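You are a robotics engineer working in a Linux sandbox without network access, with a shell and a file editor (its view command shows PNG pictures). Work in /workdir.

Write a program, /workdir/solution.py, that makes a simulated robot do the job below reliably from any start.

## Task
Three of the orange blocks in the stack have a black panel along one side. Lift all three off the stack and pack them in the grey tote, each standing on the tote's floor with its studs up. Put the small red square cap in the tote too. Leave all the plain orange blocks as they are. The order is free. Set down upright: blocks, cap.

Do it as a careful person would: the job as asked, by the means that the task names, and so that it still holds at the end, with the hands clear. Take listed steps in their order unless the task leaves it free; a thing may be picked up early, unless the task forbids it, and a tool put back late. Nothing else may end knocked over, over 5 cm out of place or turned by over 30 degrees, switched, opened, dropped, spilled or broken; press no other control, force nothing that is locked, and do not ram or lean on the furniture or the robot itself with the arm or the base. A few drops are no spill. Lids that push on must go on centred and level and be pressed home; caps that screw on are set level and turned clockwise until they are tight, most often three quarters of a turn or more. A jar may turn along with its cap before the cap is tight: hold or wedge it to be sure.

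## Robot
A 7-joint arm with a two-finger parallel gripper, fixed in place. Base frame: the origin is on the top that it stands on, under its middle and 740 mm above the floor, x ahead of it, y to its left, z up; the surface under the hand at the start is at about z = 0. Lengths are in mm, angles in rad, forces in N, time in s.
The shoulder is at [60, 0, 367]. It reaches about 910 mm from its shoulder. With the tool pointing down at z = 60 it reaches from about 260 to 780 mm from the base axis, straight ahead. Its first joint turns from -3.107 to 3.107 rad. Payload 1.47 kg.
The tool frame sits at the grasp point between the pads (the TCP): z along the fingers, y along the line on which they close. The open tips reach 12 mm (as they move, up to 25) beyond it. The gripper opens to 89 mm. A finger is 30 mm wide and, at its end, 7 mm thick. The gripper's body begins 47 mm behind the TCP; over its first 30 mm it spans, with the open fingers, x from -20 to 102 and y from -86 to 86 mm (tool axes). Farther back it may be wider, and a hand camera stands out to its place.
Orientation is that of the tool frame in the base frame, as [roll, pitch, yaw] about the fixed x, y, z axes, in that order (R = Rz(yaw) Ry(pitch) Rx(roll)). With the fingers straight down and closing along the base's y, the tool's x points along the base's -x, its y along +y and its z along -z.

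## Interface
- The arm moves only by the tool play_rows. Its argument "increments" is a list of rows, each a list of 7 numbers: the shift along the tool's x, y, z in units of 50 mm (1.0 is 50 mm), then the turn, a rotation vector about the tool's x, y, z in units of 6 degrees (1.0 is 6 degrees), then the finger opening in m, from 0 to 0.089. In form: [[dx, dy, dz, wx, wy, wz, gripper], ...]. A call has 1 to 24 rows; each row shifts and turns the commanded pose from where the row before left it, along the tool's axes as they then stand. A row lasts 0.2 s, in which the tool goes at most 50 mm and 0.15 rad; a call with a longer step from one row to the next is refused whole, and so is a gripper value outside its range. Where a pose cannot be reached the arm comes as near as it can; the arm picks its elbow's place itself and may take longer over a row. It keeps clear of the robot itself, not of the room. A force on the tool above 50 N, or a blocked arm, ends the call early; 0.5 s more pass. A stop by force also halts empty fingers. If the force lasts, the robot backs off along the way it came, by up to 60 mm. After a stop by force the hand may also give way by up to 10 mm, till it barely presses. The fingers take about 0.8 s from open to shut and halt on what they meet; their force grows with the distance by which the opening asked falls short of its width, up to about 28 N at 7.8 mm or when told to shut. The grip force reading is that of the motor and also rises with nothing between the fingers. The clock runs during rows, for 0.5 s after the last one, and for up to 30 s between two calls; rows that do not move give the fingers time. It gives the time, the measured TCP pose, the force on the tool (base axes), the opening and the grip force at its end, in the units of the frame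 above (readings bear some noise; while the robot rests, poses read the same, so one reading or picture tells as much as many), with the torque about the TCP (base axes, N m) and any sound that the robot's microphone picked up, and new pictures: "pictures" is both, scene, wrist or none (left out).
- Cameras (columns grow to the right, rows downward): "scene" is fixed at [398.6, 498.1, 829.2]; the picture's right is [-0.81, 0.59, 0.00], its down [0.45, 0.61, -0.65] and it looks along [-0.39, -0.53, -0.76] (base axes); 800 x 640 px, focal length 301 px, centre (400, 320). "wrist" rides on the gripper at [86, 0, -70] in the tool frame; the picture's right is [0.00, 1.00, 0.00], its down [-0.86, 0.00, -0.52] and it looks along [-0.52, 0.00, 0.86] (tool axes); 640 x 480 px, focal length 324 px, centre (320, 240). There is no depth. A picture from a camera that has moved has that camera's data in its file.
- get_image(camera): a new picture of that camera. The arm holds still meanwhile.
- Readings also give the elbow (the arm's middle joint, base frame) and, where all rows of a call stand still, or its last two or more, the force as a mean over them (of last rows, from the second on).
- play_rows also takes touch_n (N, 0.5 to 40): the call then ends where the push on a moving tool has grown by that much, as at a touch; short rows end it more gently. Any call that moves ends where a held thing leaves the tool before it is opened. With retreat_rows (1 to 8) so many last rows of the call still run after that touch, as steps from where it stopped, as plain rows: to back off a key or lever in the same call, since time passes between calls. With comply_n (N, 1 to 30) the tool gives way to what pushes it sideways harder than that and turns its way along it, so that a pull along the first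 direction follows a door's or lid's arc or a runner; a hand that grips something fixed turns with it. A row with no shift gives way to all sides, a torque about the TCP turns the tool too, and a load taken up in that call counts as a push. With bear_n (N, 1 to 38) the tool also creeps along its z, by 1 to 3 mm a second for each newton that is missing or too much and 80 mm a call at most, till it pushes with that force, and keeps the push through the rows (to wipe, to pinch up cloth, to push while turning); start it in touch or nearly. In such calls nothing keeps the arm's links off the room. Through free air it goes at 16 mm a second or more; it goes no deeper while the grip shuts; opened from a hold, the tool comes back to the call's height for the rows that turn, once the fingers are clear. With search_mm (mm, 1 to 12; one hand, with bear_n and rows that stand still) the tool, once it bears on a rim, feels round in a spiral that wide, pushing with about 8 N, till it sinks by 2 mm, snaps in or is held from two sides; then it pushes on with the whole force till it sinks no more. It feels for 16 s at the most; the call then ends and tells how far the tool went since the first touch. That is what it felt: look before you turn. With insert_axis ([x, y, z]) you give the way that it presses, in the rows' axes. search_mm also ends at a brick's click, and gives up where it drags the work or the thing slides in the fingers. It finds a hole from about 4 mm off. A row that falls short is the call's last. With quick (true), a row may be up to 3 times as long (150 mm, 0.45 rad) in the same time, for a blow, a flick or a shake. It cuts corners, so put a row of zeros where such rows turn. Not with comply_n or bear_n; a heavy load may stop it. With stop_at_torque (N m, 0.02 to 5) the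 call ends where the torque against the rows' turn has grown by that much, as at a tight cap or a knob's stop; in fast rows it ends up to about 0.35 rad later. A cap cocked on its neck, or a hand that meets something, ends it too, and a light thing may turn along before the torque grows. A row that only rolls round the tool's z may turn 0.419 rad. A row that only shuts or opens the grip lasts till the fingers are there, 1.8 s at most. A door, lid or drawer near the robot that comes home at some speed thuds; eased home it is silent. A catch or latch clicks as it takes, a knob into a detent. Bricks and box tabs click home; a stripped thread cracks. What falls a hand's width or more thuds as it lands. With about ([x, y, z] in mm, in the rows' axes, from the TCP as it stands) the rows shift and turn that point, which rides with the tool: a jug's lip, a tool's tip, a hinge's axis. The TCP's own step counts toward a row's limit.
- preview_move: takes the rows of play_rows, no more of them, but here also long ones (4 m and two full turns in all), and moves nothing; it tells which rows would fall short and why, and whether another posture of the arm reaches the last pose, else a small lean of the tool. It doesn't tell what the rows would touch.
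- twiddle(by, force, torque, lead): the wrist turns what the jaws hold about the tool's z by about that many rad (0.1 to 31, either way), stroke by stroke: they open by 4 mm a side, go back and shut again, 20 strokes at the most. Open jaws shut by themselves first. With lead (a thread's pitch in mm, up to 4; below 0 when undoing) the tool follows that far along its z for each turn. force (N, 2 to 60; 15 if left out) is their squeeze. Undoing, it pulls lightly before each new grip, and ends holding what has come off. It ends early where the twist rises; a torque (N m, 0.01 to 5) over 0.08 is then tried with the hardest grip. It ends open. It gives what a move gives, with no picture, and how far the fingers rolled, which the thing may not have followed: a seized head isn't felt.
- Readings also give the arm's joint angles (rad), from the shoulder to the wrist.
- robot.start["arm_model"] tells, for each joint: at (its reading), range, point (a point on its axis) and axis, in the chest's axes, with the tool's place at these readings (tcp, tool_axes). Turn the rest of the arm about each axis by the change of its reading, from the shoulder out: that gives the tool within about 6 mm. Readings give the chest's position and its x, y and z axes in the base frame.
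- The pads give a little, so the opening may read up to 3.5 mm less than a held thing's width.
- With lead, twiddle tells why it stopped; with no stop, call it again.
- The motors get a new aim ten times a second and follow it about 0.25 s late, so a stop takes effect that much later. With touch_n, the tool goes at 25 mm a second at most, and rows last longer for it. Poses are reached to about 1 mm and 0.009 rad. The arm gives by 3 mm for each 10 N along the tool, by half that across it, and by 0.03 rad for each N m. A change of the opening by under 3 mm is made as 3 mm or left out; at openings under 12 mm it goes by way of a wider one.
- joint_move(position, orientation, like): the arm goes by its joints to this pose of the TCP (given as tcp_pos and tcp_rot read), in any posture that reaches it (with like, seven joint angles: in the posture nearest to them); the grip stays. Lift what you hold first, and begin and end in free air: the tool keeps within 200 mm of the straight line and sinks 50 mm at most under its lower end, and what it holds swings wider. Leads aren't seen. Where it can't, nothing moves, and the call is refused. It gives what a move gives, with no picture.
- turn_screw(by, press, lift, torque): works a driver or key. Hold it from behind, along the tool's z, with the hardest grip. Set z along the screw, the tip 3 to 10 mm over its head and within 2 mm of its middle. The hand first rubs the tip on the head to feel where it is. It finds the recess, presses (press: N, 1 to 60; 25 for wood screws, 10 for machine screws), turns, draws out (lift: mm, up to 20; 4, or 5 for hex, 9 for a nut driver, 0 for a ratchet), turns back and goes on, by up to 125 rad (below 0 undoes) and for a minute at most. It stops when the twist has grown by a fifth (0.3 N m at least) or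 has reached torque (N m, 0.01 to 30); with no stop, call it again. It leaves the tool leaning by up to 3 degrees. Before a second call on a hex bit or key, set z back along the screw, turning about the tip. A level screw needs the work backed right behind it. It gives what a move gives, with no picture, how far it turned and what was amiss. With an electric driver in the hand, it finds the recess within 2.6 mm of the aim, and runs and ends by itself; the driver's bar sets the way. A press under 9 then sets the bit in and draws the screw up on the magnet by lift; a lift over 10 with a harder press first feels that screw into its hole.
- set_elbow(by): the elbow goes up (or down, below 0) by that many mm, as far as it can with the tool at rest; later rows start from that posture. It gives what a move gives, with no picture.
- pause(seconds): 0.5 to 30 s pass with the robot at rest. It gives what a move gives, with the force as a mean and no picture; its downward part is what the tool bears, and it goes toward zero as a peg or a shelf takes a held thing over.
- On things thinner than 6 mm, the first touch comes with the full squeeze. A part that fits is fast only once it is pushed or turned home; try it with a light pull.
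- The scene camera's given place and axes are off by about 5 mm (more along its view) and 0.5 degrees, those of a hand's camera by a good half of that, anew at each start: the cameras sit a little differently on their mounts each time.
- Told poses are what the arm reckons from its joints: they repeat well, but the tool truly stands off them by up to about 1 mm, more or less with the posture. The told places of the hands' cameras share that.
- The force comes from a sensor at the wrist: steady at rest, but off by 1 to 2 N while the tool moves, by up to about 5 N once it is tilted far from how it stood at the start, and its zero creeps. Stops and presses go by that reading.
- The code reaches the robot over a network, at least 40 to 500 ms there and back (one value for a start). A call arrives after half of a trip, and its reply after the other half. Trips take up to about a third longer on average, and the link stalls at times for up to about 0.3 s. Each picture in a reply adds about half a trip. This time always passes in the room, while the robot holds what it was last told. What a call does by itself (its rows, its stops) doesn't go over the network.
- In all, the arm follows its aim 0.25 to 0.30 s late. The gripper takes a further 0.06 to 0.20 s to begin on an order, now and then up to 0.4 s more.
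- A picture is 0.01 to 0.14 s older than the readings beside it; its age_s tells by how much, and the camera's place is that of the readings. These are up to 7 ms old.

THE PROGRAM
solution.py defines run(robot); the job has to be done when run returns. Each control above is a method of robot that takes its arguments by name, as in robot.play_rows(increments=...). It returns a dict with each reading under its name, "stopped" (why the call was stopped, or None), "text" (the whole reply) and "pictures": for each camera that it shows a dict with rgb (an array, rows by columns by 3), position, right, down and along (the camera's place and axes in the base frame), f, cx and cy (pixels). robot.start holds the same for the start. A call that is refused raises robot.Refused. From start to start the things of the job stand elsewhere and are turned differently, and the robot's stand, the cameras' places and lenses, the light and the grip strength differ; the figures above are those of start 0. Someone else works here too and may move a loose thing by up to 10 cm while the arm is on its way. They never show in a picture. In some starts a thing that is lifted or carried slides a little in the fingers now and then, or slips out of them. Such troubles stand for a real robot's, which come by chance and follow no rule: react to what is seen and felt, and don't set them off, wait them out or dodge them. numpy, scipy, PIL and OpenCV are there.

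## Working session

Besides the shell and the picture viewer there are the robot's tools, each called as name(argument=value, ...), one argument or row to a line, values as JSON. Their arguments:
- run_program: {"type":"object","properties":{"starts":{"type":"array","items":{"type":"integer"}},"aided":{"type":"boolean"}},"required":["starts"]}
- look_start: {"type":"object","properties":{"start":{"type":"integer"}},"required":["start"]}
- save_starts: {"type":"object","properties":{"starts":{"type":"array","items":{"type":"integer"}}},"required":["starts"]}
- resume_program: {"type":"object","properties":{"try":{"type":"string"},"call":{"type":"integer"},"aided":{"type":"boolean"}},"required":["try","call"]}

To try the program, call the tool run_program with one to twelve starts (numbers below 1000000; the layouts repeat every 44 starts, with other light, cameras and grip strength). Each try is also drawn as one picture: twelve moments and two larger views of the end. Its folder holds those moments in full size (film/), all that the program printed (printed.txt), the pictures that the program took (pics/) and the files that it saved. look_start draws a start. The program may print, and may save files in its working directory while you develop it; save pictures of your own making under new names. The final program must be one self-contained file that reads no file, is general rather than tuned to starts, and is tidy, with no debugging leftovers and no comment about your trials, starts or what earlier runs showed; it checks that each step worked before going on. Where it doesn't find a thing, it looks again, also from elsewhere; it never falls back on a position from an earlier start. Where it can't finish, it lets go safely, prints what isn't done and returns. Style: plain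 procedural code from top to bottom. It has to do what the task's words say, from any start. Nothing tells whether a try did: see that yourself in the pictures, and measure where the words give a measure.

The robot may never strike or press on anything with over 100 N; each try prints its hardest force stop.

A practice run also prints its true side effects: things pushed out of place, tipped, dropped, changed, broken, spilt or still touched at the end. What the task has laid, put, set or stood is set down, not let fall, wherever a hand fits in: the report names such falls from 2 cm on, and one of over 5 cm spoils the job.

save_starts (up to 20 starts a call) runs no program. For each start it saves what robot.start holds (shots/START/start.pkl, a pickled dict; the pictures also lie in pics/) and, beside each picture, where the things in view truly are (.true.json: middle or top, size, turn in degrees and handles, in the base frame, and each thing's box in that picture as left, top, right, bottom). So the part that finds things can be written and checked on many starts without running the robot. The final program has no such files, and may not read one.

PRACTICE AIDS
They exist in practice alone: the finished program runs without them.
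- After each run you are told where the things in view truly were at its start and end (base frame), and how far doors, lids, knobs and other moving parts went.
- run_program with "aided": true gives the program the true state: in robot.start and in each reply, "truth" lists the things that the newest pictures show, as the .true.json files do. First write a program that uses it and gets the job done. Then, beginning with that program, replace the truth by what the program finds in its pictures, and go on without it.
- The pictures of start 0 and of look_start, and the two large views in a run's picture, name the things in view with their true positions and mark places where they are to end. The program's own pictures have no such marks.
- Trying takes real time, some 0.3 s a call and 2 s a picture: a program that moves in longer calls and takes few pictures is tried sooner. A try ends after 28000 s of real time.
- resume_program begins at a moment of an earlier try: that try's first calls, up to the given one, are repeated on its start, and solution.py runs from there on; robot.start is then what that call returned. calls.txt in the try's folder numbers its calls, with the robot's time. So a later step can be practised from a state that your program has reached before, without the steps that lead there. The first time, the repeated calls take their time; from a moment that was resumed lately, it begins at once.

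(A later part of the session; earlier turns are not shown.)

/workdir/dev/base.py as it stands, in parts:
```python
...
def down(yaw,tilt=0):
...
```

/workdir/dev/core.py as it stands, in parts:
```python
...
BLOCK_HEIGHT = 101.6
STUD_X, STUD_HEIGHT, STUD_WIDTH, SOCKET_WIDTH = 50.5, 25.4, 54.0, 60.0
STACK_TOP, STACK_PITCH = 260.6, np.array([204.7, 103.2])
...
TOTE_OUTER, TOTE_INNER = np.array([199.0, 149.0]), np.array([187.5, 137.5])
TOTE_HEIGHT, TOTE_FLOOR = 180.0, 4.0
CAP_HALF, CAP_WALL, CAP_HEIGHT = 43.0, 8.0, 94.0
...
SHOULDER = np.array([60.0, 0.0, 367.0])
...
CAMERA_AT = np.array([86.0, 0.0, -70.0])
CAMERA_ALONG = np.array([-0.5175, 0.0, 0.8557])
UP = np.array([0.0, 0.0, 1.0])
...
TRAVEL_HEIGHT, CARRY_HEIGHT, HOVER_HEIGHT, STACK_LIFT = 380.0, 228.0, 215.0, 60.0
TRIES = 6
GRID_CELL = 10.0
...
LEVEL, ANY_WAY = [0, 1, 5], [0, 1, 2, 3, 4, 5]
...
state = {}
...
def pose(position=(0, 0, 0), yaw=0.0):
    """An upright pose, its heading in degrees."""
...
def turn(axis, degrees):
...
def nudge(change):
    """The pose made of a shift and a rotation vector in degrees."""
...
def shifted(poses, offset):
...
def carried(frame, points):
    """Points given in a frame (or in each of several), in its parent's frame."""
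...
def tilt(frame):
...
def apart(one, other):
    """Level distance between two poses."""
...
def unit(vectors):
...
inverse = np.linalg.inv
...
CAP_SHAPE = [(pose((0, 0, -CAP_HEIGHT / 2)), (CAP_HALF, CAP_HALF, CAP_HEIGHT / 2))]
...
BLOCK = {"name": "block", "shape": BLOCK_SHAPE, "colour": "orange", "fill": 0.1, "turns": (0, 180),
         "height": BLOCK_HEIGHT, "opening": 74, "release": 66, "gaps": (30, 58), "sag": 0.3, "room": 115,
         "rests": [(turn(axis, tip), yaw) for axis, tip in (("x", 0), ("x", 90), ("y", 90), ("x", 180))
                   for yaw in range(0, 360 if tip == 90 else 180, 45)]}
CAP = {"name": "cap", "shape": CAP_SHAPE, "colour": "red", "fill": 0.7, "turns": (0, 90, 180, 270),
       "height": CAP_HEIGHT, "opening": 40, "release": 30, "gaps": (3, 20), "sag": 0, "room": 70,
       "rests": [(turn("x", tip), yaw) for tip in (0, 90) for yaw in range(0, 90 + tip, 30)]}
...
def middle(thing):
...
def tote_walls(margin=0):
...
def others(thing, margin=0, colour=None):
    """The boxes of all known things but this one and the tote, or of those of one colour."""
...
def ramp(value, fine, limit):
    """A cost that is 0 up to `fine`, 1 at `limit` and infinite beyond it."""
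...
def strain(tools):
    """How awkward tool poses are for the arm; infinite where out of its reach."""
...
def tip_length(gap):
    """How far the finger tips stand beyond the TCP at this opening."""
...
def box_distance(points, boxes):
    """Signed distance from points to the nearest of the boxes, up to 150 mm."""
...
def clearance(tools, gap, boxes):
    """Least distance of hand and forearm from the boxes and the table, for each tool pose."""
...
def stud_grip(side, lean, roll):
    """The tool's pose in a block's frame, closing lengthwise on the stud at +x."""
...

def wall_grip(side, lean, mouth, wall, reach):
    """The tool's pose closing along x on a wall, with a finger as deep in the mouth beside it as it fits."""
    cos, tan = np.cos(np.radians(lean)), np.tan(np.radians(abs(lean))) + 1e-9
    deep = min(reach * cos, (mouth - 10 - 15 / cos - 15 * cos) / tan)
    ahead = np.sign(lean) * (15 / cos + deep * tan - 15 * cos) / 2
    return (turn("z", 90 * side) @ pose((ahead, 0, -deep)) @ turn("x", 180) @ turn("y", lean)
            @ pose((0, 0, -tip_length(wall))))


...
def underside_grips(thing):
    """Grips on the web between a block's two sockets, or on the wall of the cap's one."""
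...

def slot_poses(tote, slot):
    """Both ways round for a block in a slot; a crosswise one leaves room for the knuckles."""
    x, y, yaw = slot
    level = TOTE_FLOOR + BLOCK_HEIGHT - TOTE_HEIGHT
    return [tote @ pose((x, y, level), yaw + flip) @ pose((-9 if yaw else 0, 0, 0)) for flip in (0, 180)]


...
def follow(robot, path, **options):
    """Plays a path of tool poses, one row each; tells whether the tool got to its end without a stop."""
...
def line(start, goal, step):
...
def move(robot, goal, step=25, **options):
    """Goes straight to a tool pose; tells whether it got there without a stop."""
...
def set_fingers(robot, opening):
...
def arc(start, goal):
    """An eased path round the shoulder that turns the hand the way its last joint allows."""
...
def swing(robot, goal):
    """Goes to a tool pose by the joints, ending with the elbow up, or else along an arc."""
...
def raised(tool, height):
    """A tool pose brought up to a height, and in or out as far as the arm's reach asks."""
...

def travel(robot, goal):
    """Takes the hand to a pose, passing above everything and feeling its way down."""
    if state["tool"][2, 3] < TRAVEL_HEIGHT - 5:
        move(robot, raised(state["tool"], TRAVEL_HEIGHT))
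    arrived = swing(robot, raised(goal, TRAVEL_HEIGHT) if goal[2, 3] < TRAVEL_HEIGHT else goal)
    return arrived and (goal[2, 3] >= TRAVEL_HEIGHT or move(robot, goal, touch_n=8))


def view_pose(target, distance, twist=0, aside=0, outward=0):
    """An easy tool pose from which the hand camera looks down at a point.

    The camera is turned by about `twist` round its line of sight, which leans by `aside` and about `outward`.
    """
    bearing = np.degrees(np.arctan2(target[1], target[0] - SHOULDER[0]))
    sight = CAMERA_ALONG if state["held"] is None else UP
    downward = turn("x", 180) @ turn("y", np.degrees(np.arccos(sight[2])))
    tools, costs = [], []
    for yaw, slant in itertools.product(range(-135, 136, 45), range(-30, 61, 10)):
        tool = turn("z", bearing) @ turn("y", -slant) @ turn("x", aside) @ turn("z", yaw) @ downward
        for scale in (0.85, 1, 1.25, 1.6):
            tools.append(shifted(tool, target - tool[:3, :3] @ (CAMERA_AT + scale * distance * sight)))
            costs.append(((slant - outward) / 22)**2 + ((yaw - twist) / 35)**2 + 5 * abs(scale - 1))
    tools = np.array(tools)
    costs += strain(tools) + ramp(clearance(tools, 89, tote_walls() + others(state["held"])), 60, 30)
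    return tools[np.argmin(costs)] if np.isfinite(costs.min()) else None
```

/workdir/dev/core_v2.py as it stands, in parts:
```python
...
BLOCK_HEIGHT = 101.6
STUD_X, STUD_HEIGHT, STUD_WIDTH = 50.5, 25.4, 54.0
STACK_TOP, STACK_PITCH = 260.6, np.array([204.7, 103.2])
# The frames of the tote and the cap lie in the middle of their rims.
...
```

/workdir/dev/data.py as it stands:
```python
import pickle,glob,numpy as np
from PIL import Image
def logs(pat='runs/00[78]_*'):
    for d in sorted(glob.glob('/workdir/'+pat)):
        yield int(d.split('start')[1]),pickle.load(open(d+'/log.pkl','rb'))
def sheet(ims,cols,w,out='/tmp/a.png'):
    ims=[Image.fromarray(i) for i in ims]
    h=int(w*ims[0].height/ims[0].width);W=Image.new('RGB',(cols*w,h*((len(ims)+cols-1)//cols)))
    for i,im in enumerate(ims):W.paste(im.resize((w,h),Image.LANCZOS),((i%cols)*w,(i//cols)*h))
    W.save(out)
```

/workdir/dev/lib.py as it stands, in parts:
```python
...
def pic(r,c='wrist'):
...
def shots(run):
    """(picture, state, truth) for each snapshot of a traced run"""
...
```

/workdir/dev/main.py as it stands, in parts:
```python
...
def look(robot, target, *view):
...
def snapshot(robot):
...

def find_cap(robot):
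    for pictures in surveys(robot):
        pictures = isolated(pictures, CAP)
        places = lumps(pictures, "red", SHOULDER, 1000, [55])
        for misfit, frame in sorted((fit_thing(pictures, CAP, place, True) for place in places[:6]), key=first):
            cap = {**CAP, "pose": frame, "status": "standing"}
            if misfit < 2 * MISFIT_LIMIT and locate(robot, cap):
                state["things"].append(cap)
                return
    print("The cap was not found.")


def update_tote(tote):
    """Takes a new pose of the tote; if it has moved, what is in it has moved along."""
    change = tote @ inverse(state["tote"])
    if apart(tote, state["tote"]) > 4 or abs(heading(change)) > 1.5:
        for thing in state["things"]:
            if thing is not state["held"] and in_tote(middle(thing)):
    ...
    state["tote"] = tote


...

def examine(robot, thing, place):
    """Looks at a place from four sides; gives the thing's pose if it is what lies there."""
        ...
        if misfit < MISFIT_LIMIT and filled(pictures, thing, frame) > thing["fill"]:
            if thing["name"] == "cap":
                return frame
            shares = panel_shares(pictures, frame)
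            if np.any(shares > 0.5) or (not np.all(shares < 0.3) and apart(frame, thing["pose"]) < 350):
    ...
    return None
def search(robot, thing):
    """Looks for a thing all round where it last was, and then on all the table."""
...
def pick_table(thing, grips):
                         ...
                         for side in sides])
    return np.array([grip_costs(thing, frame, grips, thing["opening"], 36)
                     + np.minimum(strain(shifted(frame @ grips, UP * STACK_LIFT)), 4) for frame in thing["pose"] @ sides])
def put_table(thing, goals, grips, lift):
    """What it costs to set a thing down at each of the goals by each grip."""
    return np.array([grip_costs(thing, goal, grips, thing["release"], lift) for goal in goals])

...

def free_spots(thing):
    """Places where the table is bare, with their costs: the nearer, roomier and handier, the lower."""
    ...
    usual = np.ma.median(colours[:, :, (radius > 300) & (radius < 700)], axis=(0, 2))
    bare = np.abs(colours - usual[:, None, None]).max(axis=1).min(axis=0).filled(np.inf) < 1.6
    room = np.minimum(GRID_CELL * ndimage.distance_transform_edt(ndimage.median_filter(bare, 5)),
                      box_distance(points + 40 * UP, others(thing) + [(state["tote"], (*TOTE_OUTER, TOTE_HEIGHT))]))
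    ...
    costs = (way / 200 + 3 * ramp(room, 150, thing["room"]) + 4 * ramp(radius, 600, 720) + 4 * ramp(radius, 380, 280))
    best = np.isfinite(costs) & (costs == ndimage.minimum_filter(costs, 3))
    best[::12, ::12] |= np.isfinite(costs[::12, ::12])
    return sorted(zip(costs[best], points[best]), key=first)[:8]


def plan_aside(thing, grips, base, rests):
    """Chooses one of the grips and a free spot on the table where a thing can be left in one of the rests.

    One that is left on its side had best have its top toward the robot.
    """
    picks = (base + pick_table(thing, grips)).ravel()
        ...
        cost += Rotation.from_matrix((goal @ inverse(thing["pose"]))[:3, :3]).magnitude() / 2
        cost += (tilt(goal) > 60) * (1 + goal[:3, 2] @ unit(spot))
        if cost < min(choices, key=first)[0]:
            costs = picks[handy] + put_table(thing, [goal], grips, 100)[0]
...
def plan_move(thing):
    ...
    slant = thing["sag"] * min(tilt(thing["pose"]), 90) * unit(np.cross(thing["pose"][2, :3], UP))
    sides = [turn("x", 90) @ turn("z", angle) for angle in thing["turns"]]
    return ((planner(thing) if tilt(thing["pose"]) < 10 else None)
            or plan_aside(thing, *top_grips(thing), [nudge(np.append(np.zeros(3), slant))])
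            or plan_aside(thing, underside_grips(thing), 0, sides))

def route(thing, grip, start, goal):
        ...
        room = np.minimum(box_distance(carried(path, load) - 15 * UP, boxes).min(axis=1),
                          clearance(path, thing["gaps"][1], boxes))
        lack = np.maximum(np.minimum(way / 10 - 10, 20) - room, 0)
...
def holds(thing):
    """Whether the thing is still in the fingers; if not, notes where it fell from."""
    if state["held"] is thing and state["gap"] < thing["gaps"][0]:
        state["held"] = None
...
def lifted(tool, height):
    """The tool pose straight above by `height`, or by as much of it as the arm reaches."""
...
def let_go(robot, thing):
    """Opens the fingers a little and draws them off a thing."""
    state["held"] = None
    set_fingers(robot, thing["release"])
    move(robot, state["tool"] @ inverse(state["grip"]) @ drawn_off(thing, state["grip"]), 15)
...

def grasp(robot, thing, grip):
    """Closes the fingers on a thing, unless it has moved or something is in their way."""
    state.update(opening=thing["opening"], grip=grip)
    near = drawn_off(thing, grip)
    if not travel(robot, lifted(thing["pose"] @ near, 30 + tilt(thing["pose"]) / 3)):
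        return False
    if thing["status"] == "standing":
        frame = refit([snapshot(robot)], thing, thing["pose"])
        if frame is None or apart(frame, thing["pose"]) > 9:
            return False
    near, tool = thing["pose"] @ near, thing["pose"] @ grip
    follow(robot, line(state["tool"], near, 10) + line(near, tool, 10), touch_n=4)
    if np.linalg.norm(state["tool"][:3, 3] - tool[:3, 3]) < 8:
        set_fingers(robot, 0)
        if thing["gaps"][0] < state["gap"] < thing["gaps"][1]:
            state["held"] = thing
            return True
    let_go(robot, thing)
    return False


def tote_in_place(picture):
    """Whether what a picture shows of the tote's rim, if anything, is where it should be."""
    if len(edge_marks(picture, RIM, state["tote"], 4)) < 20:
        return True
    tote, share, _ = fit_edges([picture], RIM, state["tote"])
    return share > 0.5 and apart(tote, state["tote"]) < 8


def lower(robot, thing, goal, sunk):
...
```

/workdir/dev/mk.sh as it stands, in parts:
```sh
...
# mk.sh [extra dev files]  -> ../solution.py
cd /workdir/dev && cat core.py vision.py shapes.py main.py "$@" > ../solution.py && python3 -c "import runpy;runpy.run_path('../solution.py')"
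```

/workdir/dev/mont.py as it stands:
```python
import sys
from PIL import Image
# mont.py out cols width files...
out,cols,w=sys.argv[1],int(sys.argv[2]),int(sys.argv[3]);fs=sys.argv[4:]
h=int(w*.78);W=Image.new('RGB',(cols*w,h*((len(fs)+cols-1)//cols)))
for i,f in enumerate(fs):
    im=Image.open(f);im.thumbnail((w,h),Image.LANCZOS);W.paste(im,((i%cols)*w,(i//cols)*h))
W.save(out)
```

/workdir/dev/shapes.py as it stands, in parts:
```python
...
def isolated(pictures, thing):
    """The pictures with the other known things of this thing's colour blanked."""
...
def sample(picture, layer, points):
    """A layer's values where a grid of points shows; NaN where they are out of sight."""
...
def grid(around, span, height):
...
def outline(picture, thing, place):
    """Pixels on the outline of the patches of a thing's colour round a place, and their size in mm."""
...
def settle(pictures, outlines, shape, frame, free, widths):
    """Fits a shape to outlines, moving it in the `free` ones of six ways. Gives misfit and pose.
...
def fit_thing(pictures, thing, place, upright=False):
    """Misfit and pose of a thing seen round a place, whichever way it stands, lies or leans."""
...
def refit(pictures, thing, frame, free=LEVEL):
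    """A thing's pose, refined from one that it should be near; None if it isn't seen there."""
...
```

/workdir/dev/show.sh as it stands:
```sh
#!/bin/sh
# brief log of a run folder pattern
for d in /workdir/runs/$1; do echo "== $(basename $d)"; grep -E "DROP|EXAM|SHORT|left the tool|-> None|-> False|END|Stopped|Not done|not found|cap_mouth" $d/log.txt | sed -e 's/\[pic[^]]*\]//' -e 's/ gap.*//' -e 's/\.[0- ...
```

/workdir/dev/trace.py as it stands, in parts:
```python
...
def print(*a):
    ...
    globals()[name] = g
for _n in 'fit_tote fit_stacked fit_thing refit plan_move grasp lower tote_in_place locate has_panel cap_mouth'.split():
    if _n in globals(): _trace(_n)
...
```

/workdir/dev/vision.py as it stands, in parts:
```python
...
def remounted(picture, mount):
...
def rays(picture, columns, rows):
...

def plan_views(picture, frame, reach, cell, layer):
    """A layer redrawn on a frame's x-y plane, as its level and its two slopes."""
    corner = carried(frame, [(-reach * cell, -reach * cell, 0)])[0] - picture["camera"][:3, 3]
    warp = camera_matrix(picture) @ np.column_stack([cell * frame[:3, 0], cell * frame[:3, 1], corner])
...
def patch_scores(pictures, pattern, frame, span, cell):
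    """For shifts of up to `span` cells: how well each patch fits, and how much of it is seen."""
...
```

```bash
cd /workdir/runs/022_start14 && grep -E "STOP (28|29|57)" log.txt | cut -c1-200; ls film | tr '\n' ' '; python3 ../../dev/mont.py /tmp/m.png 3 520 $(ls pics/*wrist.png | sed -n 2,4p) pics/000_scene.png $(ls film/* | sed -n 3,4p)
```

```text
   STOP 28 [520.6, -253.0, 306.9] 8.0 [1.7, 0.3, -0.1] stopped in row 4: the force on the tool passed its limit at 73 N (the  []
   STOP 29 [520.9, -253.2, 372.9] 8.0 [0.3, -1.3, -0.1] stopped in row 3: the force on the tool passed its limit at 50 N (the  []
   STOP 57 [442.1, -360.5, 330.9] 88.8 [-1.0, 0.4, 0.8] stopped in row 3: the force on the tool changed by as much as was aske []
00_0s.png 01_18s.png 02_38s.png 03_64s.png 04_90s.png 05_113s.png 06_135s.png 07_172s.png 08_212s.png 09_251s.png 10_300s.png 11_352s.png 
```

View /tmp/m.png

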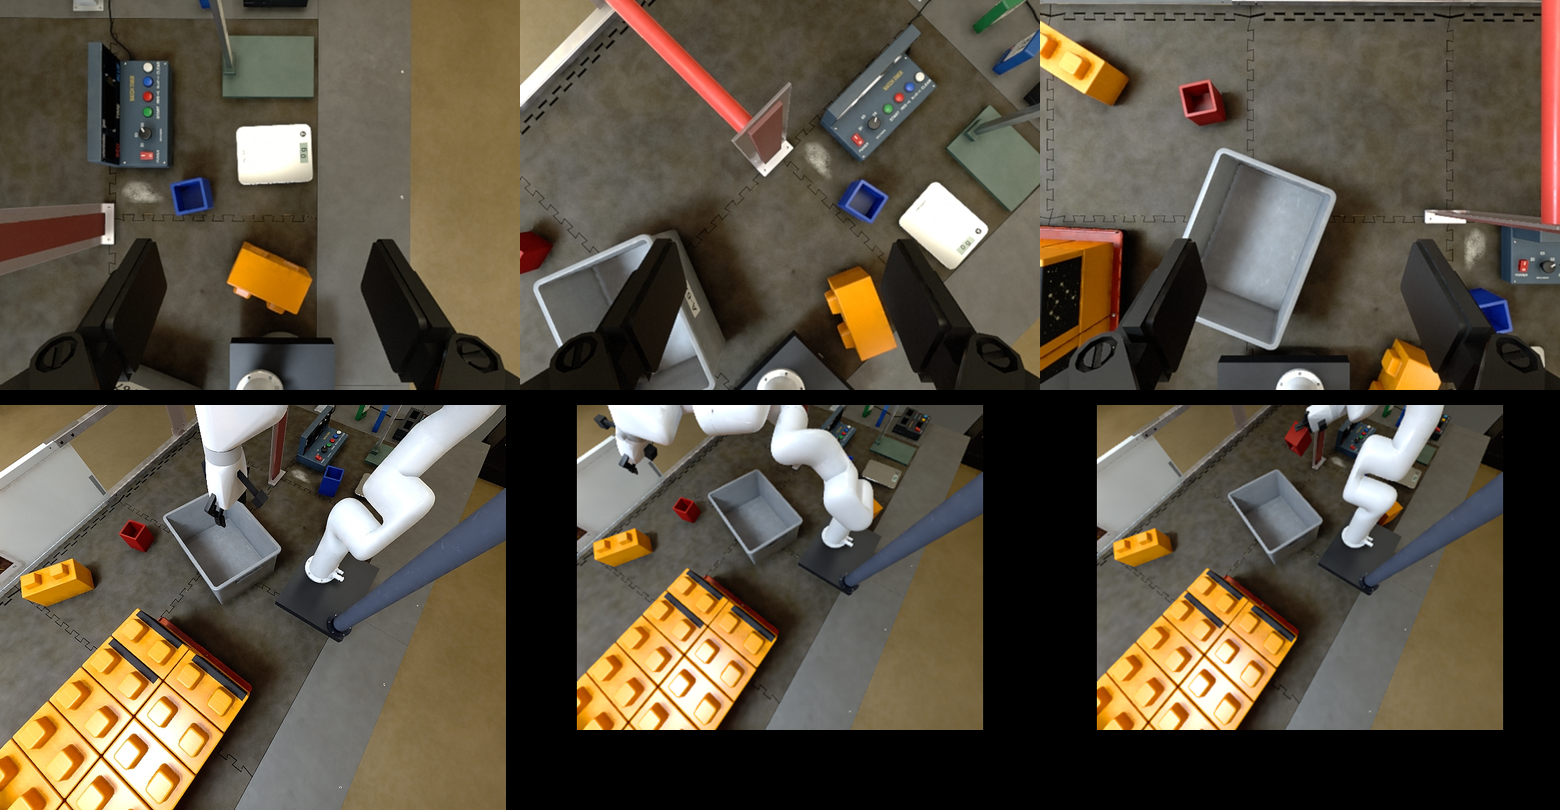

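```bash
cd /workdir/dev && python3 - <<'E'
from lib import *
g=shots('022_start14');P=[g(i) for i in range(5)]
p=P[1];o=p['camera'][:3,3]
def onz(p,c,r,z):
    d=rays(p,np.array([c]),np.array([r]))[0];o=p['camera'][:3,3];return o+d*(z-o[2])/d[2]
foot=onz(p,318,197,3);print(foot)
n=np.array([1,-.05,0])
for c,r in ((332,102),(265,174),(286,154)):
    d=rays(p,np.array([c]),np.array([r]))[0];print(o+d*((foot-o)@n)/(d@n))
ims=[]
for run in ('020_start5','020_start10','020_start15','020_start7'):
    g=shots(run);ims+=[g(i)['rgb'] for i in (2,3,4)]
sheet(ims,3,440)
E
```

```text
[ 499.47 -439.84    3.  ]
[ 498.59 -457.48  520.92]
[ 502.64 -376.52  495.53]
[ 501.33 -402.62  497.61]
```

View /tmp/a.png

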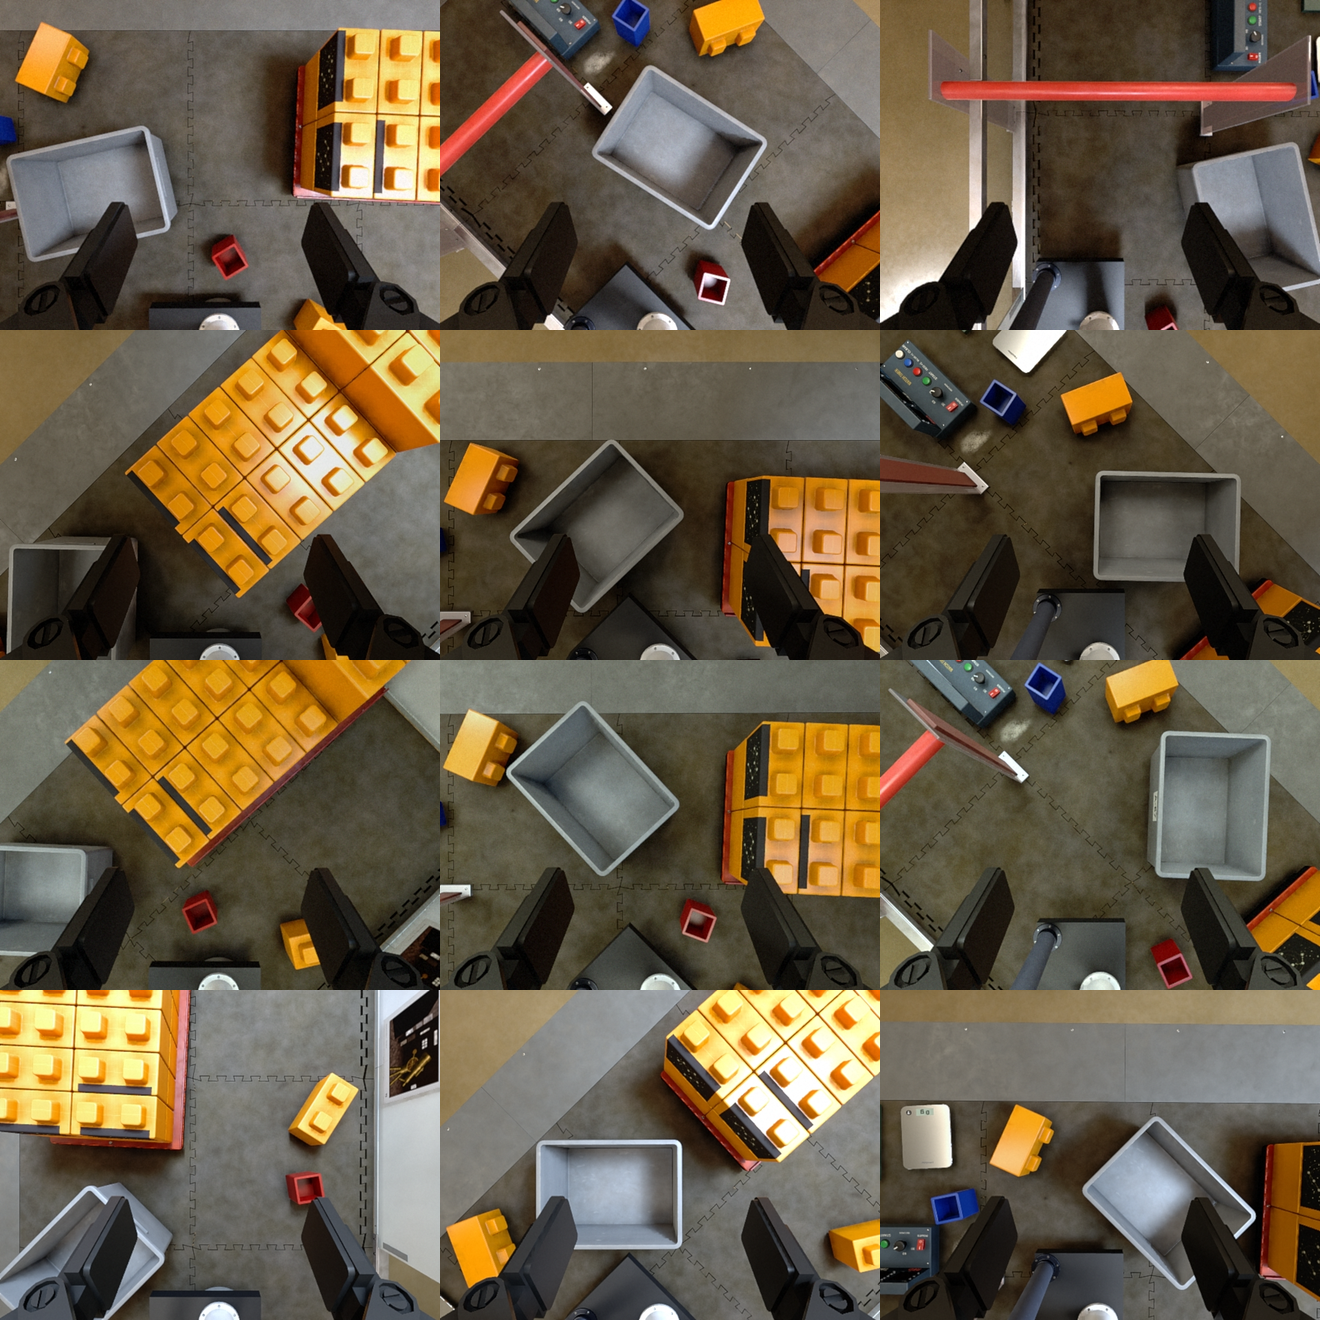

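```bash
cd /workdir/dev && cat > t10.py <<'E'
from lib import *
g=shots('020_start5');P=[g(i) for i in range(5)]
def tri(obs):
    A=0;b=0
    for p,c,r in obs:
        d=rays(p,np.array([c]),np.array([r]))[0];M=np.eye(3)-np.outer(d,d);A=A+M;b=b+M@p['camera'][:3,3]
    return np.linalg.solve(A,b)
print(tri([(P[3],153,87),(P[4],608,135)]),tri([(P[3],88,20),(P[4],626,51)]))
def tall():
    pictures = isolated(state["survey"], CAP)
    tall = False
    for height in range(300, 421, 10):
        points = grid(SHOULDER, 1000, height)
        tall |= np.fmin.reduce([sample(picture, "red", points) for picture in pictures]) > 0.5
    patches, count = ndimage.label(tall, np.ones((3, 3)))
    return [points[patches == k][:, :2] for k in range(1, count + 1)]
for d in sorted(glob.glob('../runs/020*')+glob.glob('../runs/018*')):
    g=shots(d[8:]);g(11);st=dict(state);P=[remounted(g(i),st['mount']) for i in range(5)];state.update(st,survey=P)
    B=[t['pose'] for t in state['things'][:3]];g(10);B=[t['pose'] for t in state['things'][:3]]
    b1=min(B,key=lambda b:sum(apart(b,o) for o in B))
    o=''
    for s in tall():
        q=carried(inverse(b1),np.c_[s,0*s[:,0]]);o+=f' | n{len(s)} x{q[:,0].min():.0f}..{q[:,0].max():.0f} y{q[:,1].min():.0f}..{q[:,1].max():.0f}'
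    print(d[12:],'robot',inverse(b1)[:2,3].round(),'tote',(inverse(b1)@state['tote'])[:2,3].round(),o)
E
python3 t10.py
cat > t11.py <<'E'
from lib import *
import re
def ring(pictures,face,half):
    pattern=[patch for s in (-1,1) for patch in (("bright","x",1,s*half,0,0,20),("bright","y",1,0,s*half,20,0))]
    w=np.array([max(unit(p['camera'][:3,3]-face[:3,3])@face[:3,2]-0.2,0) for p in pictures])
    sc=sum(k*np.abs(patch_scores([p],pattern,face,2,1)[0]).mean(axis=0) for p,k in zip(pictures,w))
    return sc.max()/(w.sum()+0.03),w.sum()
for d in sorted(glob.glob('../runs/02[12]*')+glob.glob('../runs/019*')+['../runs/020_start3']):
    g=shots(d[8:])
    for l in open(d+'/log.txt'):
        m=re.search(r'fit_thing\(\[(pic[^]]*)\] cap:(fallen|standing)<[^>]*> \[([^]]*)\]',l)
        if not m:continue
        P=[g(int(x[3:])) for x in m[1].split()];cap=state['things'][-1];place=np.array(m[3].split(),float)
        mis,f=fit_thing(P,cap,place);O=[outline(p,cap,place) for p in P];o=''
        for ax,a in (('x',0),('x',90),('y',90)):
            c=CAP_SHAPE[0][0];w=f@c@turn(ax,a)@inverse(c);mi,w=settle(P,O,CAP_SHAPE,w,ANY_WAY,[2.5])
            o+=f' | m{mi:.2f}'
            for fl in (0,180):
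                face=w@c@turn('x',fl)@inverse(c);r=[ring(P,face,h) for h in (27,29,35)]
                o+=' ['+' '.join(f'{x[0]*100:2.0f}' for x in r)+f' w{r[0][1]:.1f}]'
        print(d[8:],f[:3,2].round(1),o)
E
python3 t11.py
```

```text
[415.91 649.97 387.2 ] [417.46 742.2  410.01]
start1 robot [-618.  290.] tote [-14. 434.]  | n30 x-332..-287 y-535..-426 | n33 x-153..-129 y-477..-347 | n1 x-219..-219 y931..931 | n16 x-151..-122 y934..1006 | n541 x-941..-240 y909..1010 | n6 x-223..-220 y961..1011 | n3 x-347..-337 y1085..1095
start4 robot [-478.  550.] tote [-113.  431.]  | n3 x-96..-95 y-342..-322 | n2 x-89..-88 y-272..-262 | n1 x-674..-674 y-160..-160 | n1 x-655..-655 y-149..-149 | n1 x-626..-626 y-128..-128 | n1 x-716..-716 y-122..-122 | n1 x-658..-658 y-89..-89 | n117 x-907..-688 y900..970 | n203 x-587..-277 y916..988 | n1 x-228..-228 y963..963 | n2 x-73..-72 y1060..1070 | n1 x-77..-77 y1150..1150
start6 robot [319. 589.] tote [-108.  476.]  | n225 x-631..-218 y890..1044 | n1 x-198..-198 y956..956 | n1 x253..253 y66..66
start10 robot [-316.  311.] tote [157. 463.]  | n30 x-190..-157 y-610..-490 | n25 x-253..-112 y858..1001 | n3 x-144..-129 y914..927 | n4 x-203..-181 y975..996 | n1 x-219..-219 y1023..1023 | n11 x-85..-45 y932..1036 | n1 x139..139 y777..777 | n4 x168..196 y749..757 | n44 x-39..5 y919..1130
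start11 robot [-376.  557.] tote [ 81. 465.]  | n26 x-221..-174 y-363..-264 | n1 x-409..-409 y3..3 | n7 x-102..-78 y1057..1106 | n15 x-59..-29 y1045..1102 | n15 x-57..-32 y1130..1214
start12 robot [-516.  299.] tote [-100.  420.]  | n54 x-284..-228 y-569..-421 | n9 x-105..-96 y-463..-383 | n5 x-105..-95 y938..958 | n548 x-957..-207 y915..1012 | n3 x-99..-99 y1028..1048 | n7 x-292..-263 y1090..1131
start13 robot [-616.  294.] tote [-81. 437.]  | n33 x-330..-286 y-532..-423 | n31 x-153..-129 y-475..-345 | n1 x-214..-214 y913..913 | n18 x-155..-119 y936..1018 | n541 x-938..-236 y913..1012 | n1 x-216..-216 y943..943 | n5 x-219..-217 y963..1003 | n2 x-343..-333 y1087..1098
start14 robot [319. 589.] tote [-126.  445.]  | n261 x-643..-220 y888..1029
start15 robot [-518.  296.] tote [137. 472.]  | n33 x-292..-231 y-609..-499 | n12 x-116..-106 y-554..-461 | n258 x-455..-211 y909..1045 | n1 x-194..-194 y865..865 | n2 x-203..-202 y886..900 | n21 x-115..-94 y920..1018 | n1 x-118..-118 y1039..1039 | n1 x-112..-112 y1075..1075 | n1 x-115..-115 y1117..1117
start16 robot [-516.  299.] tote [-138.  530.]  | n54 x-281..-213 y-568..-420 | n14 x-111..-100 y-482..-382 | n1 x61..61 y-444..-444 | n1 x41..41 y-435..-435 | n5 x-98..-88 y940..960 | n555 x-960..-210 y914..1013 | n4 x-103..-101 y1020..1050 | n1 x-233..-233 y1053..1053 | n6 x-295..-266 y1090..1122
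start3 robot [-519.  298.] tote [ 93. 501.]  | n56 x-283..-216 y-569..-421 | n13 x-112..-102 y-483..-373 | n5 x-101..-91 y939..959 | n484 x-963..-232 y913..1002 | n2 x-221..-221 y953..963 | n4 x-106..-104 y1019..1049 | n9 x-298..-269 y1089..1131
start5 robot [-617.  291.] tote [-133.  675.]  | n1 x-297..-297 y-534..-534 | n20 x-322..-298 y-514..-425 | n31 x-153..-129 y-476..-346 | n1 x-95..-95 y-354..-354 | n1 x197..197 y21..21 | n8 x-219..-215 y872..942 | n16 x-158..-130 y935..1006 | n540 x-941..-239 y911..1011 | n6 x-222..-220 y962..1012 | n2 x-346..-336 y1086..1096
start7 robot [-288.  658.] tote [115. 426.]  | n388 x-910..-626 y878..1046 | n25 x-195..-159 y-277..-168 | n27 x13..79 y907..1014
start8 robot [-617.  294.] tote [-40. 537.]  | n29 x-326..-291 y-532..-423 | n31 x-149..-125 y-485..-345 | n1 x-77..-77 y-393..-393 | n2 x-88..-78 y-363..-363 | n1 x-704..-704 y-240..-240 | n1 x13..13 y752..752 | n1 x-213..-213 y883..883 | n4 x-215..-214 y913..943 | n15 x-147..-127 y936..1007 | n529 x-937..-236 y915..1012 | n6 x-218..-216 y963..1013 | n2 x-342..-342 y1087..1097
start9 robot [-616.  295.] tote [ 47. 426.]  | n27 x-334..-299 y-522..-423 | n28 x-147..-131 y-475..-345 | n3 x-213..-212 y903..923 | n14 x-146..-126 y936..1007 | n543 x-936..-235 y915..1012 | n1 x-214..-214 y943..943 | n5 x-217..-215 y963..1003 | n3 x-341..-331 y1088..1098
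019_start2 [0. 0. 1.]  | m0.23 [27 33 65 w2.0] [ 0  0  0 w0.0] | m0.23 [ 6  8 18 w0.1] [10 14 25 w0.1] | m0.42 [ 0  0  0 w0.0] [ 0  0  0 w0.0]
020_start3 [0. 0. 1.]  | m0.12 [20 27 68 w2.1] [ 0  0  0 w0.0] | m0.29 [ 5  6 13 w0.1] [ 8 11 21 w0.1] | m0.34 [ 0  0  0 w0.0] [ 0  0  0 w0.0]
021_start7 [1.  0.2 0. ]  | m0.16 [22 26 17 w0.1] [ 0  0  0 w0.0] | m0.51 [ 0  0  0 w0.0] [ 2  4 16 w1.9] | m0.55 [14 16 20 w0.2] [ 6  5  5 w0.2]
022_start14 [ 0.8 -0.6  0. ]  | m0.17 [18 19 32 w0.1] [ 0  0  0 w0.0] | m0.79 [ 0  0  0 w0.0] [ 3  4 15 w2.4] | m0.83 [ 6  6 10 w0.5] [ 0  0  0 w0.0]
022_start14 [ 0.7 -0.7  0. ]  | m0.21 [19 18 35 w0.1] [12 14  9 w0.0] | m0.60 [ 0  0  0 w0.0] [ 4  4 12 w2.5] | m0.71 [ 6  5 19 w0.4] [13 16 23 w0.1]
022_start14 [ 0.7 -0.7  0. ]  | m0.18 [22 22 43 w0.2] [ 0  0  0 w0.0] | m0.57 [ 0  0  0 w0.0] [ 3  5 14 w2.5] | m0.71 [ 5  6 17 w0.4] [17 19 24 w0.1]
022_start14 [ 0.7 -0.7  0. ]  | m0.16 [21 21 40 w0.1] [ 8 10  6 w0.0] | m0.57 [ 0  0  0 w0.0] [ 3  4 14 w2.5] | m0.67 [12 14 15 w0.3] [14 15 21 w0.2]
022_start19 [ 0.9 -0.5  0. ]  | m0.16 [10 13 14 w0.1] [11 17 38 w0.2] | m0.61 [ 0  0  0 w0.0] [ 2  4 17 w2.4] | m0.64 [ 6 12 22 w0.2] [ 5  6 10 w0.0]
022_start19 [ 0.9 -0.5  0. ]  | m0.16 [11 12 15 w0.1] [11 18 40 w0.2] | m0.61 [ 0  0  0 w0.0] [ 2  4 16 w2.4] | m0.64 [ 8 12 20 w0.2] [ 5  6 10 w0.0]
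022_start19 [ 0.9 -0.5  0. ]  | m0.17 [11 12 14 w0.1] [11 17 39 w0.2] | m0.62 [ 0  0  0 w0.0] [ 2  5 17 w2.4] | m0.64 [ 6 11 19 w0.2] [ 5  6 11 w0.0]
022_start19 [0.9 0.5 0. ]  | m0.17 [ 0  0  0 w0.0] [38 43 31 w0.3] | m0.41 [ 0  0  0 w0.0] [ 1  1 14 w2.7] | m0.55 [ 0  0  0 w0.0] [12 14 15 w0.1]
022_start7 [1.  0.2 0. ]  | m0.14 [17 27 19 w0.1] [ 0  0  0 w0.0] | m0.61 [ 0  0  0 w0.0] [ 4  6 13 w2.5] | m0.70 [ 7  9 12 w0.2] [14 15 19 w0.3]
022_start7 [0. 0. 1.]  | m0.19 [44 61 14 w2.5] [ 0  0  0 w0.0] | m0.35 [ 8  9 23 w0.3] [ 4  5 15 w0.2] | m0.43 [ 6  6 18 w0.2] [ 0  0  0 w0.0]
022_start7 [ 0.6 -0.8  0. ]  | m0.17 [15 19 19 w0.1] [ 2  2  3 w0.0] | m0.67 [ 0  0  0 w0.0] [ 2  4 15 w2.5] | m0.74 [ 8 10 20 w0.2] [11 12 14 w0.1]
022_start7 [ 0.6 -0.8  0. ]  | m0.16 [15 17 18 w0.1] [ 2  3  4 w0.0] | m0.65 [ 0  0  0 w0.0] [ 2  4 14 w2.5] | m0.73 [ 9 11 20 w0.2] [11 12 13 w0.1]
```

```bash
cd /workdir/dev && python3 - <<'E'
s=open('core.py').read()
s=s.replace('''"height": BLOCK_HEIGHT, "opening": 74, "release": 66, "gaps": (30, 58), ''','')
s=s.replace('''"height": CAP_HEIGHT, "opening": 40, "release": 30, "gaps": (3, 20), ''','')
s=s.replace('TRIES = 6','TRIES = 8')
a=s.index('def wall_grip('); b=s.index('def slot_poses')
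s=s[:a]+'''def wall_grip(side, lean, mouth, wall):
    """The tool's pose closing along x on a wall, with a finger as deep in the mouth beside it as it fits."""
    cos, tan = np.cos(np.radians(lean)), np.tan(np.radians(abs(lean))) + 1e-9
    deep = min(40 * cos, (mouth - 10 - 15 / cos - 15 * cos) / tan)
    ahead = np.sign(lean) * (15 / cos + deep * tan - 15 * cos) / 2
    return (turn("z", 90 * side) @ pose((ahead, 0, -deep)) @ turn("x", 180) @ turn("y", lean)
            @ pose((0, 0, -tip_length(wall))))


def top_grips(thing):
    """Grips on a block's stud or the cap's rim, with their costs. Leaning ones serve what is far, near or tipped."""
    tipped = tilt(thing["pose"]) > 30
    if thing["name"] == "cap":
        choices = list(itertools.product((-1, 1), (-48, -30, -15, 0, 15, 25, 35, 42, 48), [0]))
        grips = [pose((CAP_HALF - CAP_WALL / 2, 0, 0)) @ wall_grip(side, lean, 2 * (CAP_HALF - CAP_WALL), CAP_WALL)
                 for side, lean, _ in choices]
    else:
        choices = list(itertools.product((-1, 1), range(-90, 91, 15), [0]) if tipped else
                       itertools.product((-1, 1), (-15, 0, 15, 25, 35, 44), (-3, 0, 3, 5, 7, 9)))
        grips = [stud_grip(*choice) for choice in choices]
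    costs = [0 if tipped else (lean != 0) + (lean / 35)**2 + (roll / 4)**2 for _, lean, roll in choices]
    return np.array(grips), np.array(costs)


def spare_grips(thing):
    """Grips for when the top can't be had: on the web between a block's sockets, or round the whole cap."""
    if thing["name"] == "block":
        return np.array([turn("x", 180) @ pose((0, 0, BLOCK_HEIGHT)) @ wall_grip(side, lean, SOCKET_WIDTH, WEB_WIDTH)
                         for side in (-1, 1) for lean in range(-45, 46, 15)]), 0
    grips = np.array([pose((0, 0, -CAP_HEIGHT / 2), 90) @ turn("y", lean) for lean in range(0, 360, 15)])
    reach = np.abs(grips[:, :3, 2]) @ CAP_SHAPE[0][1]
    grips = shifted(grips, (24 - reach)[:, None] * grips[:, :3, 2])
    return grips, 3 * (1 + (thing["pose"] @ grips)[:, 2, 2])


def span(thing, grips):
    """How wide a thing is between the fingers in a grip, or in several of one sort."""
    grip = grips.reshape(-1, 4, 4)[0]
    if thing["name"] == "block":
        return STUD_WIDTH if grip[2, 3] > 0 else WEB_WIDTH
    return CAP_WALL if abs(grip[:3, 3] @ grip[:3, 1]) > 1 else 2 * CAP_HALF


def opening(thing, grips, play):
    return min(span(thing, grips) + play, FULL_OPENING)


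def drawn_off(thing, grips):
    """Grips drawn back so far that the opened fingers can rise freely: off a block's face or out of a mouth."""
    width = span(thing, grips)
    return grips @ pose((0, 0, -52)) if width < STUD_WIDTH else shifted(grips, 12 * UP * (width == STUD_WIDTH))


def grip_costs(thing, frame, grips, play, lift):
    """What it costs to hold a thing at this pose by each grip, to come and go, and to be `lift` above."""
    tools, boxes = frame @ grips, tote_walls() + others(thing)
    room = np.min([clearance(poses, opening(thing, grips, play), boxes)
                   for poses in (tools, frame @ drawn_off(thing, grips), shifted(tools, UP * lift / 2))], axis=0)
    return (np.maximum(strain(tools), strain(frame @ drawn_off(thing, grips))) + strain(shifted(tools, UP * lift))
            + 2 * ramp(room, 18, 5))


'''+s[b:]
s=s.replace('''STUD_X, STUD_HEIGHT, STUD_WIDTH, SOCKET_WIDTH = 50.5, 25.4, 54.0, 60.0''','''STUD_X, STUD_HEIGHT, STUD_WIDTH = 50.5, 25.4, 54.0
SOCKET_WIDTH, WEB_WIDTH = 60.0, 41.0''')
s=s.replace('''TRIES = 8''','''FULL_OPENING, PICK_PLAY, PUT_PLAY = 89.0, 21.0, 12.0
TRIES = 8''')
a=s.index('def travel(')
s=s[:a]+'''def travel(robot, goal):
    """Takes the hand to a pose, passing above everything and feeling its way down."""
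    for height in (TRAVEL_HEIGHT, TRAVEL_HEIGHT + 130):
        start, end = (raised(tool, height) if tool[2, 3] < height - 5 else tool for tool in (state["tool"], goal))
        if clearance(np.array(arc(start, end)), FULL_OPENING, others(state["held"])).min() > 50:
            break
    if start is not state["tool"]:
        move(robot, start)
    return swing(robot, end) and (end is goal or move(robot, goal, touch_n=8))


def view_pose(target, distance, twist=0, aside=0, outward=0):
    """An easy tool pose from which the hand camera looks down at a point.

    The camera is turned by about `twist` round its line of sight, which leans by about `aside` and `outward`.
    """
    bearing = np.degrees(np.arctan2(target[1], target[0] - SHOULDER[0]))
    sight = CAMERA_ALONG if state["held"] is None else UP
    downward = turn("x", 180) @ turn("y", np.degrees(np.arccos(sight[2])))
    tools, costs = [], []
    for yaw, slant, lean in itertools.product(range(-135, 136, 45), range(-40, 61, 10), {aside, aside / 2, 0}):
        tool = turn("z", bearing) @ turn("y", -slant) @ turn("x", lean) @ turn("z", yaw) @ downward
        for scale in (0.85, 1, 1.25, 1.6):
            tools.append(shifted(tool, target - tool[:3, :3] @ (CAMERA_AT + scale * distance * sight)))
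            costs.append(((slant - outward) / 22)**2 + ((lean - aside) / 8)**2 + ((yaw - twist) / 35)**2
                         + 5 * abs(scale - 1))
    tools = np.array(tools)
    costs += strain(tools) + ramp(clearance(tools, FULL_OPENING, tote_walls() + others(state["held"])), 80, 40)
    return tools[np.argmin(costs)] if np.isfinite(costs.min()) else None
'''
open('core.py','w').write(s)

s=open('main.py').read()
s=s.replace('thing["opening"], 36','PICK_PLAY, 36').replace('thing["release"], lift','PUT_PLAY, lift').replace('thing["gaps"][1], boxes','span(thing, grip), boxes')
s=s.replace('state["gap"] < thing["gaps"][0]:','state["gap"] < span(thing, state["grip"]) / 2:')
s=s.replace('set_fingers(robot, thing["release"])','set_fingers(robot, opening(thing, state["grip"], PUT_PLAY))')
s=s.replace('89','FULL_OPENING')
a=s.index('def grasp('); b=s.index('def tote_in_place(')
s=s[:a]+'''def grasp(robot, thing, grip):
    """Closes the fingers on a thing, unless it has moved or something is in their way.

    Where they barely span it, they feel for it a little to each side.
    """
    state.update(opening=opening(thing, grip, PICK_PLAY), grip=grip)
    tool, near = thing["pose"] @ grip, thing["pose"] @ drawn_off(thing, grip)
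    above = lifted(near, 45 + tilt(thing["pose"]) / 5)
    if not travel(robot, above):
        return False
    if thing["status"] == "standing":
        frame = refit([snapshot(robot)], thing, thing["pose"])
        if frame is None or apart(frame, thing["pose"]) > 9:
            return False
    way_in = [above] + line(above, near, 10) + line(near, tool, 10)
    for offset in (0, 2, -2, 4, -4) if state["opening"] == FULL_OPENING else (0,):
        path = list(shifted(way_in, offset * tool[:3, 1]))
        follow(robot, line(state["tool"], path[0], 10) + path[1:], touch_n=4)
        if np.linalg.norm((state["tool"] - path[-1])[:3, 3]) < 8:
            set_fingers(robot, 0)
            if abs(state["gap"] - span(thing, grip)) < 5:
                state["held"] = thing
                return True
            break
    let_go(robot, thing)
    return False


'''+s[b:]
s=s.replace('''def update_tote(tote):''','''def find_bridge():
    """Notes the bridge, whose red bar stands higher than the hand travels."""
    pictures, bar = isolated(state["survey"], CAP), False
    for height in range(300, 421, 10):
        points = grid(SHOULDER, 1000, height)
        bar |= np.fmin.reduce([sample(picture, "red", points) for picture in pictures]) > 0.5
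    patches, count = ndimage.label(bar, np.ones((3, 3)))
    for spots in (points[patches == label, :2] for label in range(1, count + 1)):
        if len(spots) > 100:
            centre, size, yaw = cv2.minAreaRect(spots.astype(np.float32))
            shape = [(pose(), (*np.maximum(np.divide(size, 2) + 30, 95), 425))]
            state["scenery"].append({"shape": shape, "colour": "red", "pose": pose((*centre, 0), yaw)})


def update_tote(tote):''')
s=s.replace('''        find_cap(robot)
''','''        find_cap(robot)
        find_bridge()
''')
s=s.replace('''def examine(robot''','''def rim_evidence(pictures, cap):
    """How much more the top of a cap at this pose looks like its thin rim than like its socket's thick wall."""
    evidence = 0
    for picture in pictures:
        facing = max(unit(picture["camera"][:3, 3] - cap[:3, 3]) @ cap[:3, 2] - 0.2, 0)
        rim, socket = (np.abs(patch_scores([picture], edges, cap, 2, 1)[0]).mean(axis=0).max() for edges in CAP_ENDS)
        evidence += facing**2 * (rim - socket - 0.04)
    return evidence


def right_way_round(robot, pictures, cap):
    """Looks at both ends of the cap; gives its pose with the rim on top of its frame."""
    ends = [cap, cap @ turn("x", 180) @ pose((0, 0, CAP_HEIGHT))]
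    out = unit((cap[:3, 3] - SHOULDER) * [1, 1, 0])
    views = [look(robot, end[:3, 3], 300, 0, -50 * end[:3, 2] @ np.cross(UP, out), -70 * end[:3, 2] @ out)
             for end in ends if 45 < tilt(end) < 120]
    return max(ends, key=lambda end: rim_evidence(pictures + views, end))


def examine(robot''')
s=s.replace('''            if thing["name"] == "cap":
                return frame
''','''            if thing["name"] == "cap":
                return right_way_round(robot, pictures, frame)
''')
s=s.replace('''    """Chooses one of the grips and a free spot on the table where a thing can be left in one of the rests.

    One that is left on its side had best have its top toward the robot.
    """''','''    """Chooses one of the grips and a free spot on the table where a thing can be left in one of the rests."""''')
s=s.replace('''        cost += (tilt(goal) > 60) * (1 + goal[:3, 2] @ unit(spot))
''','')
s=s.replace('''    sides = [turn("x", 90) @ turn("z", angle) for angle in thing["turns"]]
''','''    upright = [nudge(np.append(np.zeros(3), slant))]
    lying = [turn("x", 90) @ turn("z", angle) for angle in thing["turns"]]
''')
s=s.replace('''[nudge(np.append(np.zeros(3), slant))])
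            or plan_aside(thing, underside_grips(thing), 0, sides))''','''upright)
            or plan_aside(thing, *spare_grips(thing), upright)
            or plan_aside(thing, *spare_grips(thing), lying))''')
a=s.index('    room = np.minimum(GRID_CELL'); b=s.index('    best = np.isfinite(costs) &')
s=s[:a]+'''    room = GRID_CELL * ndimage.distance_transform_edt(ndimage.median_filter(bare | (known < 80), 5))
    way = np.linalg.norm((points - middle(thing))[..., :2], axis=-1)
    costs = (way / 200 + 3 * ramp(known, 150, thing["room"]) + 3 * ramp(room, 300, thing["room"])
             + 4 * ramp(radius, 580, 780) + 4 * ramp(radius, 380, 280))
'''+s[b:]
s=s.replace('''    bare = np.abs(colours''','''    known = box_distance(points + 40 * UP, others(thing) + [(state["tote"], (*TOTE_OUTER, TOTE_HEIGHT))])
    bare = np.abs(colours''')
open('main.py','w').write(s)
s=open('vision.py').read()
s=s.replace('''

def plan_views(''','''CAP_ENDS = [[patch for side in (-half, half) for patch in (("bright", "x", 1, side, 0, 0, 20),
                                                           ("bright", "y", 1, 0, side, 20, 0))] for half in (35, 29)]


def plan_views(''')
open('vision.py','w').write(s)
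E
sed -i 's/has_panel cap_mouth/panel_shares rim_evidence/' trace.py; sed -i 's/cap_mouth/rim_evidence/' show.sh
cat > t12.py <<'E'
from lib import *
import inspect
ims=[]
src=open('main.py').read();a=src.index('def free_spots');b=src.index('def plan_aside')
exec(src[a:b].replace('return sorted','return locals(),sorted'))
for run in ('020_start5','020_start14','020_start15','020_start7','018_start4','020_start11'):
    g=shots(run);g(10);st=dict(state);state['mount']=np.eye(4);P=[remounted(g(i),st['mount']) for i in range(5)];state.update(st,survey=P)
    find_bridge()
    th={**BLOCK,'pose':pose((state['tote']+state['things'][0]['pose'])[:3,3]/2)}
    L,S=free_spots(th)
    im=np.zeros(L['bare'].shape+(3,),np.uint8);im[L['bare']]=90;im[L['known']<0]=(200,120,0);im[np.isfinite(L['costs'])]=(0,160,0)
    for c,p in S:im[int((p[1]+900)/10),int((p[0]+840)/10)]=255
    print(run,[round(c,1) for c,p in S]);ims.append(im[::-1])
sheet(ims,3,362)
E
python3 t12.py
```

```text
020_start5 [np.float64(0.0), np.float64(0.3), np.float64(0.5), np.float64(1.5), np.float64(1.7), np.float64(1.9), np.float64(2.5), np.float64(3.0)]
020_start14 [np.float64(1.6), np.float64(1.7), np.float64(2.7), np.float64(4.7), np.float64(4.7), np.float64(5.1), np.float64(5.2), np.float64(6.5)]
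020_start15 [np.float64(1.8), np.float64(2.2), np.float64(2.4), np.float64(2.5), np.float64(3.0), np.float64(3.1), np.float64(3.3), np.float64(3.6)]
020_start7 [np.float64(1.3), np.float64(1.9), np.float64(1.9), np.float64(2.8), np.float64(3.5), np.float64(4.0), np.float64(4.2), np.float64(4.2)]
018_start4 [np.float64(1.3), np.float64(1.4), np.float64(1.6), np.float64(3.9), np.float64(3.9), np.float64(4.8), np.float64(5.1), np.float64(5.6)]
020_start11 [np.float64(1.2), np.float64(1.2), np.float64(1.5), np.float64(1.9), np.float64(2.4), np.float64(2.7), np.float64(3.0), np.float64(3.3)]
```

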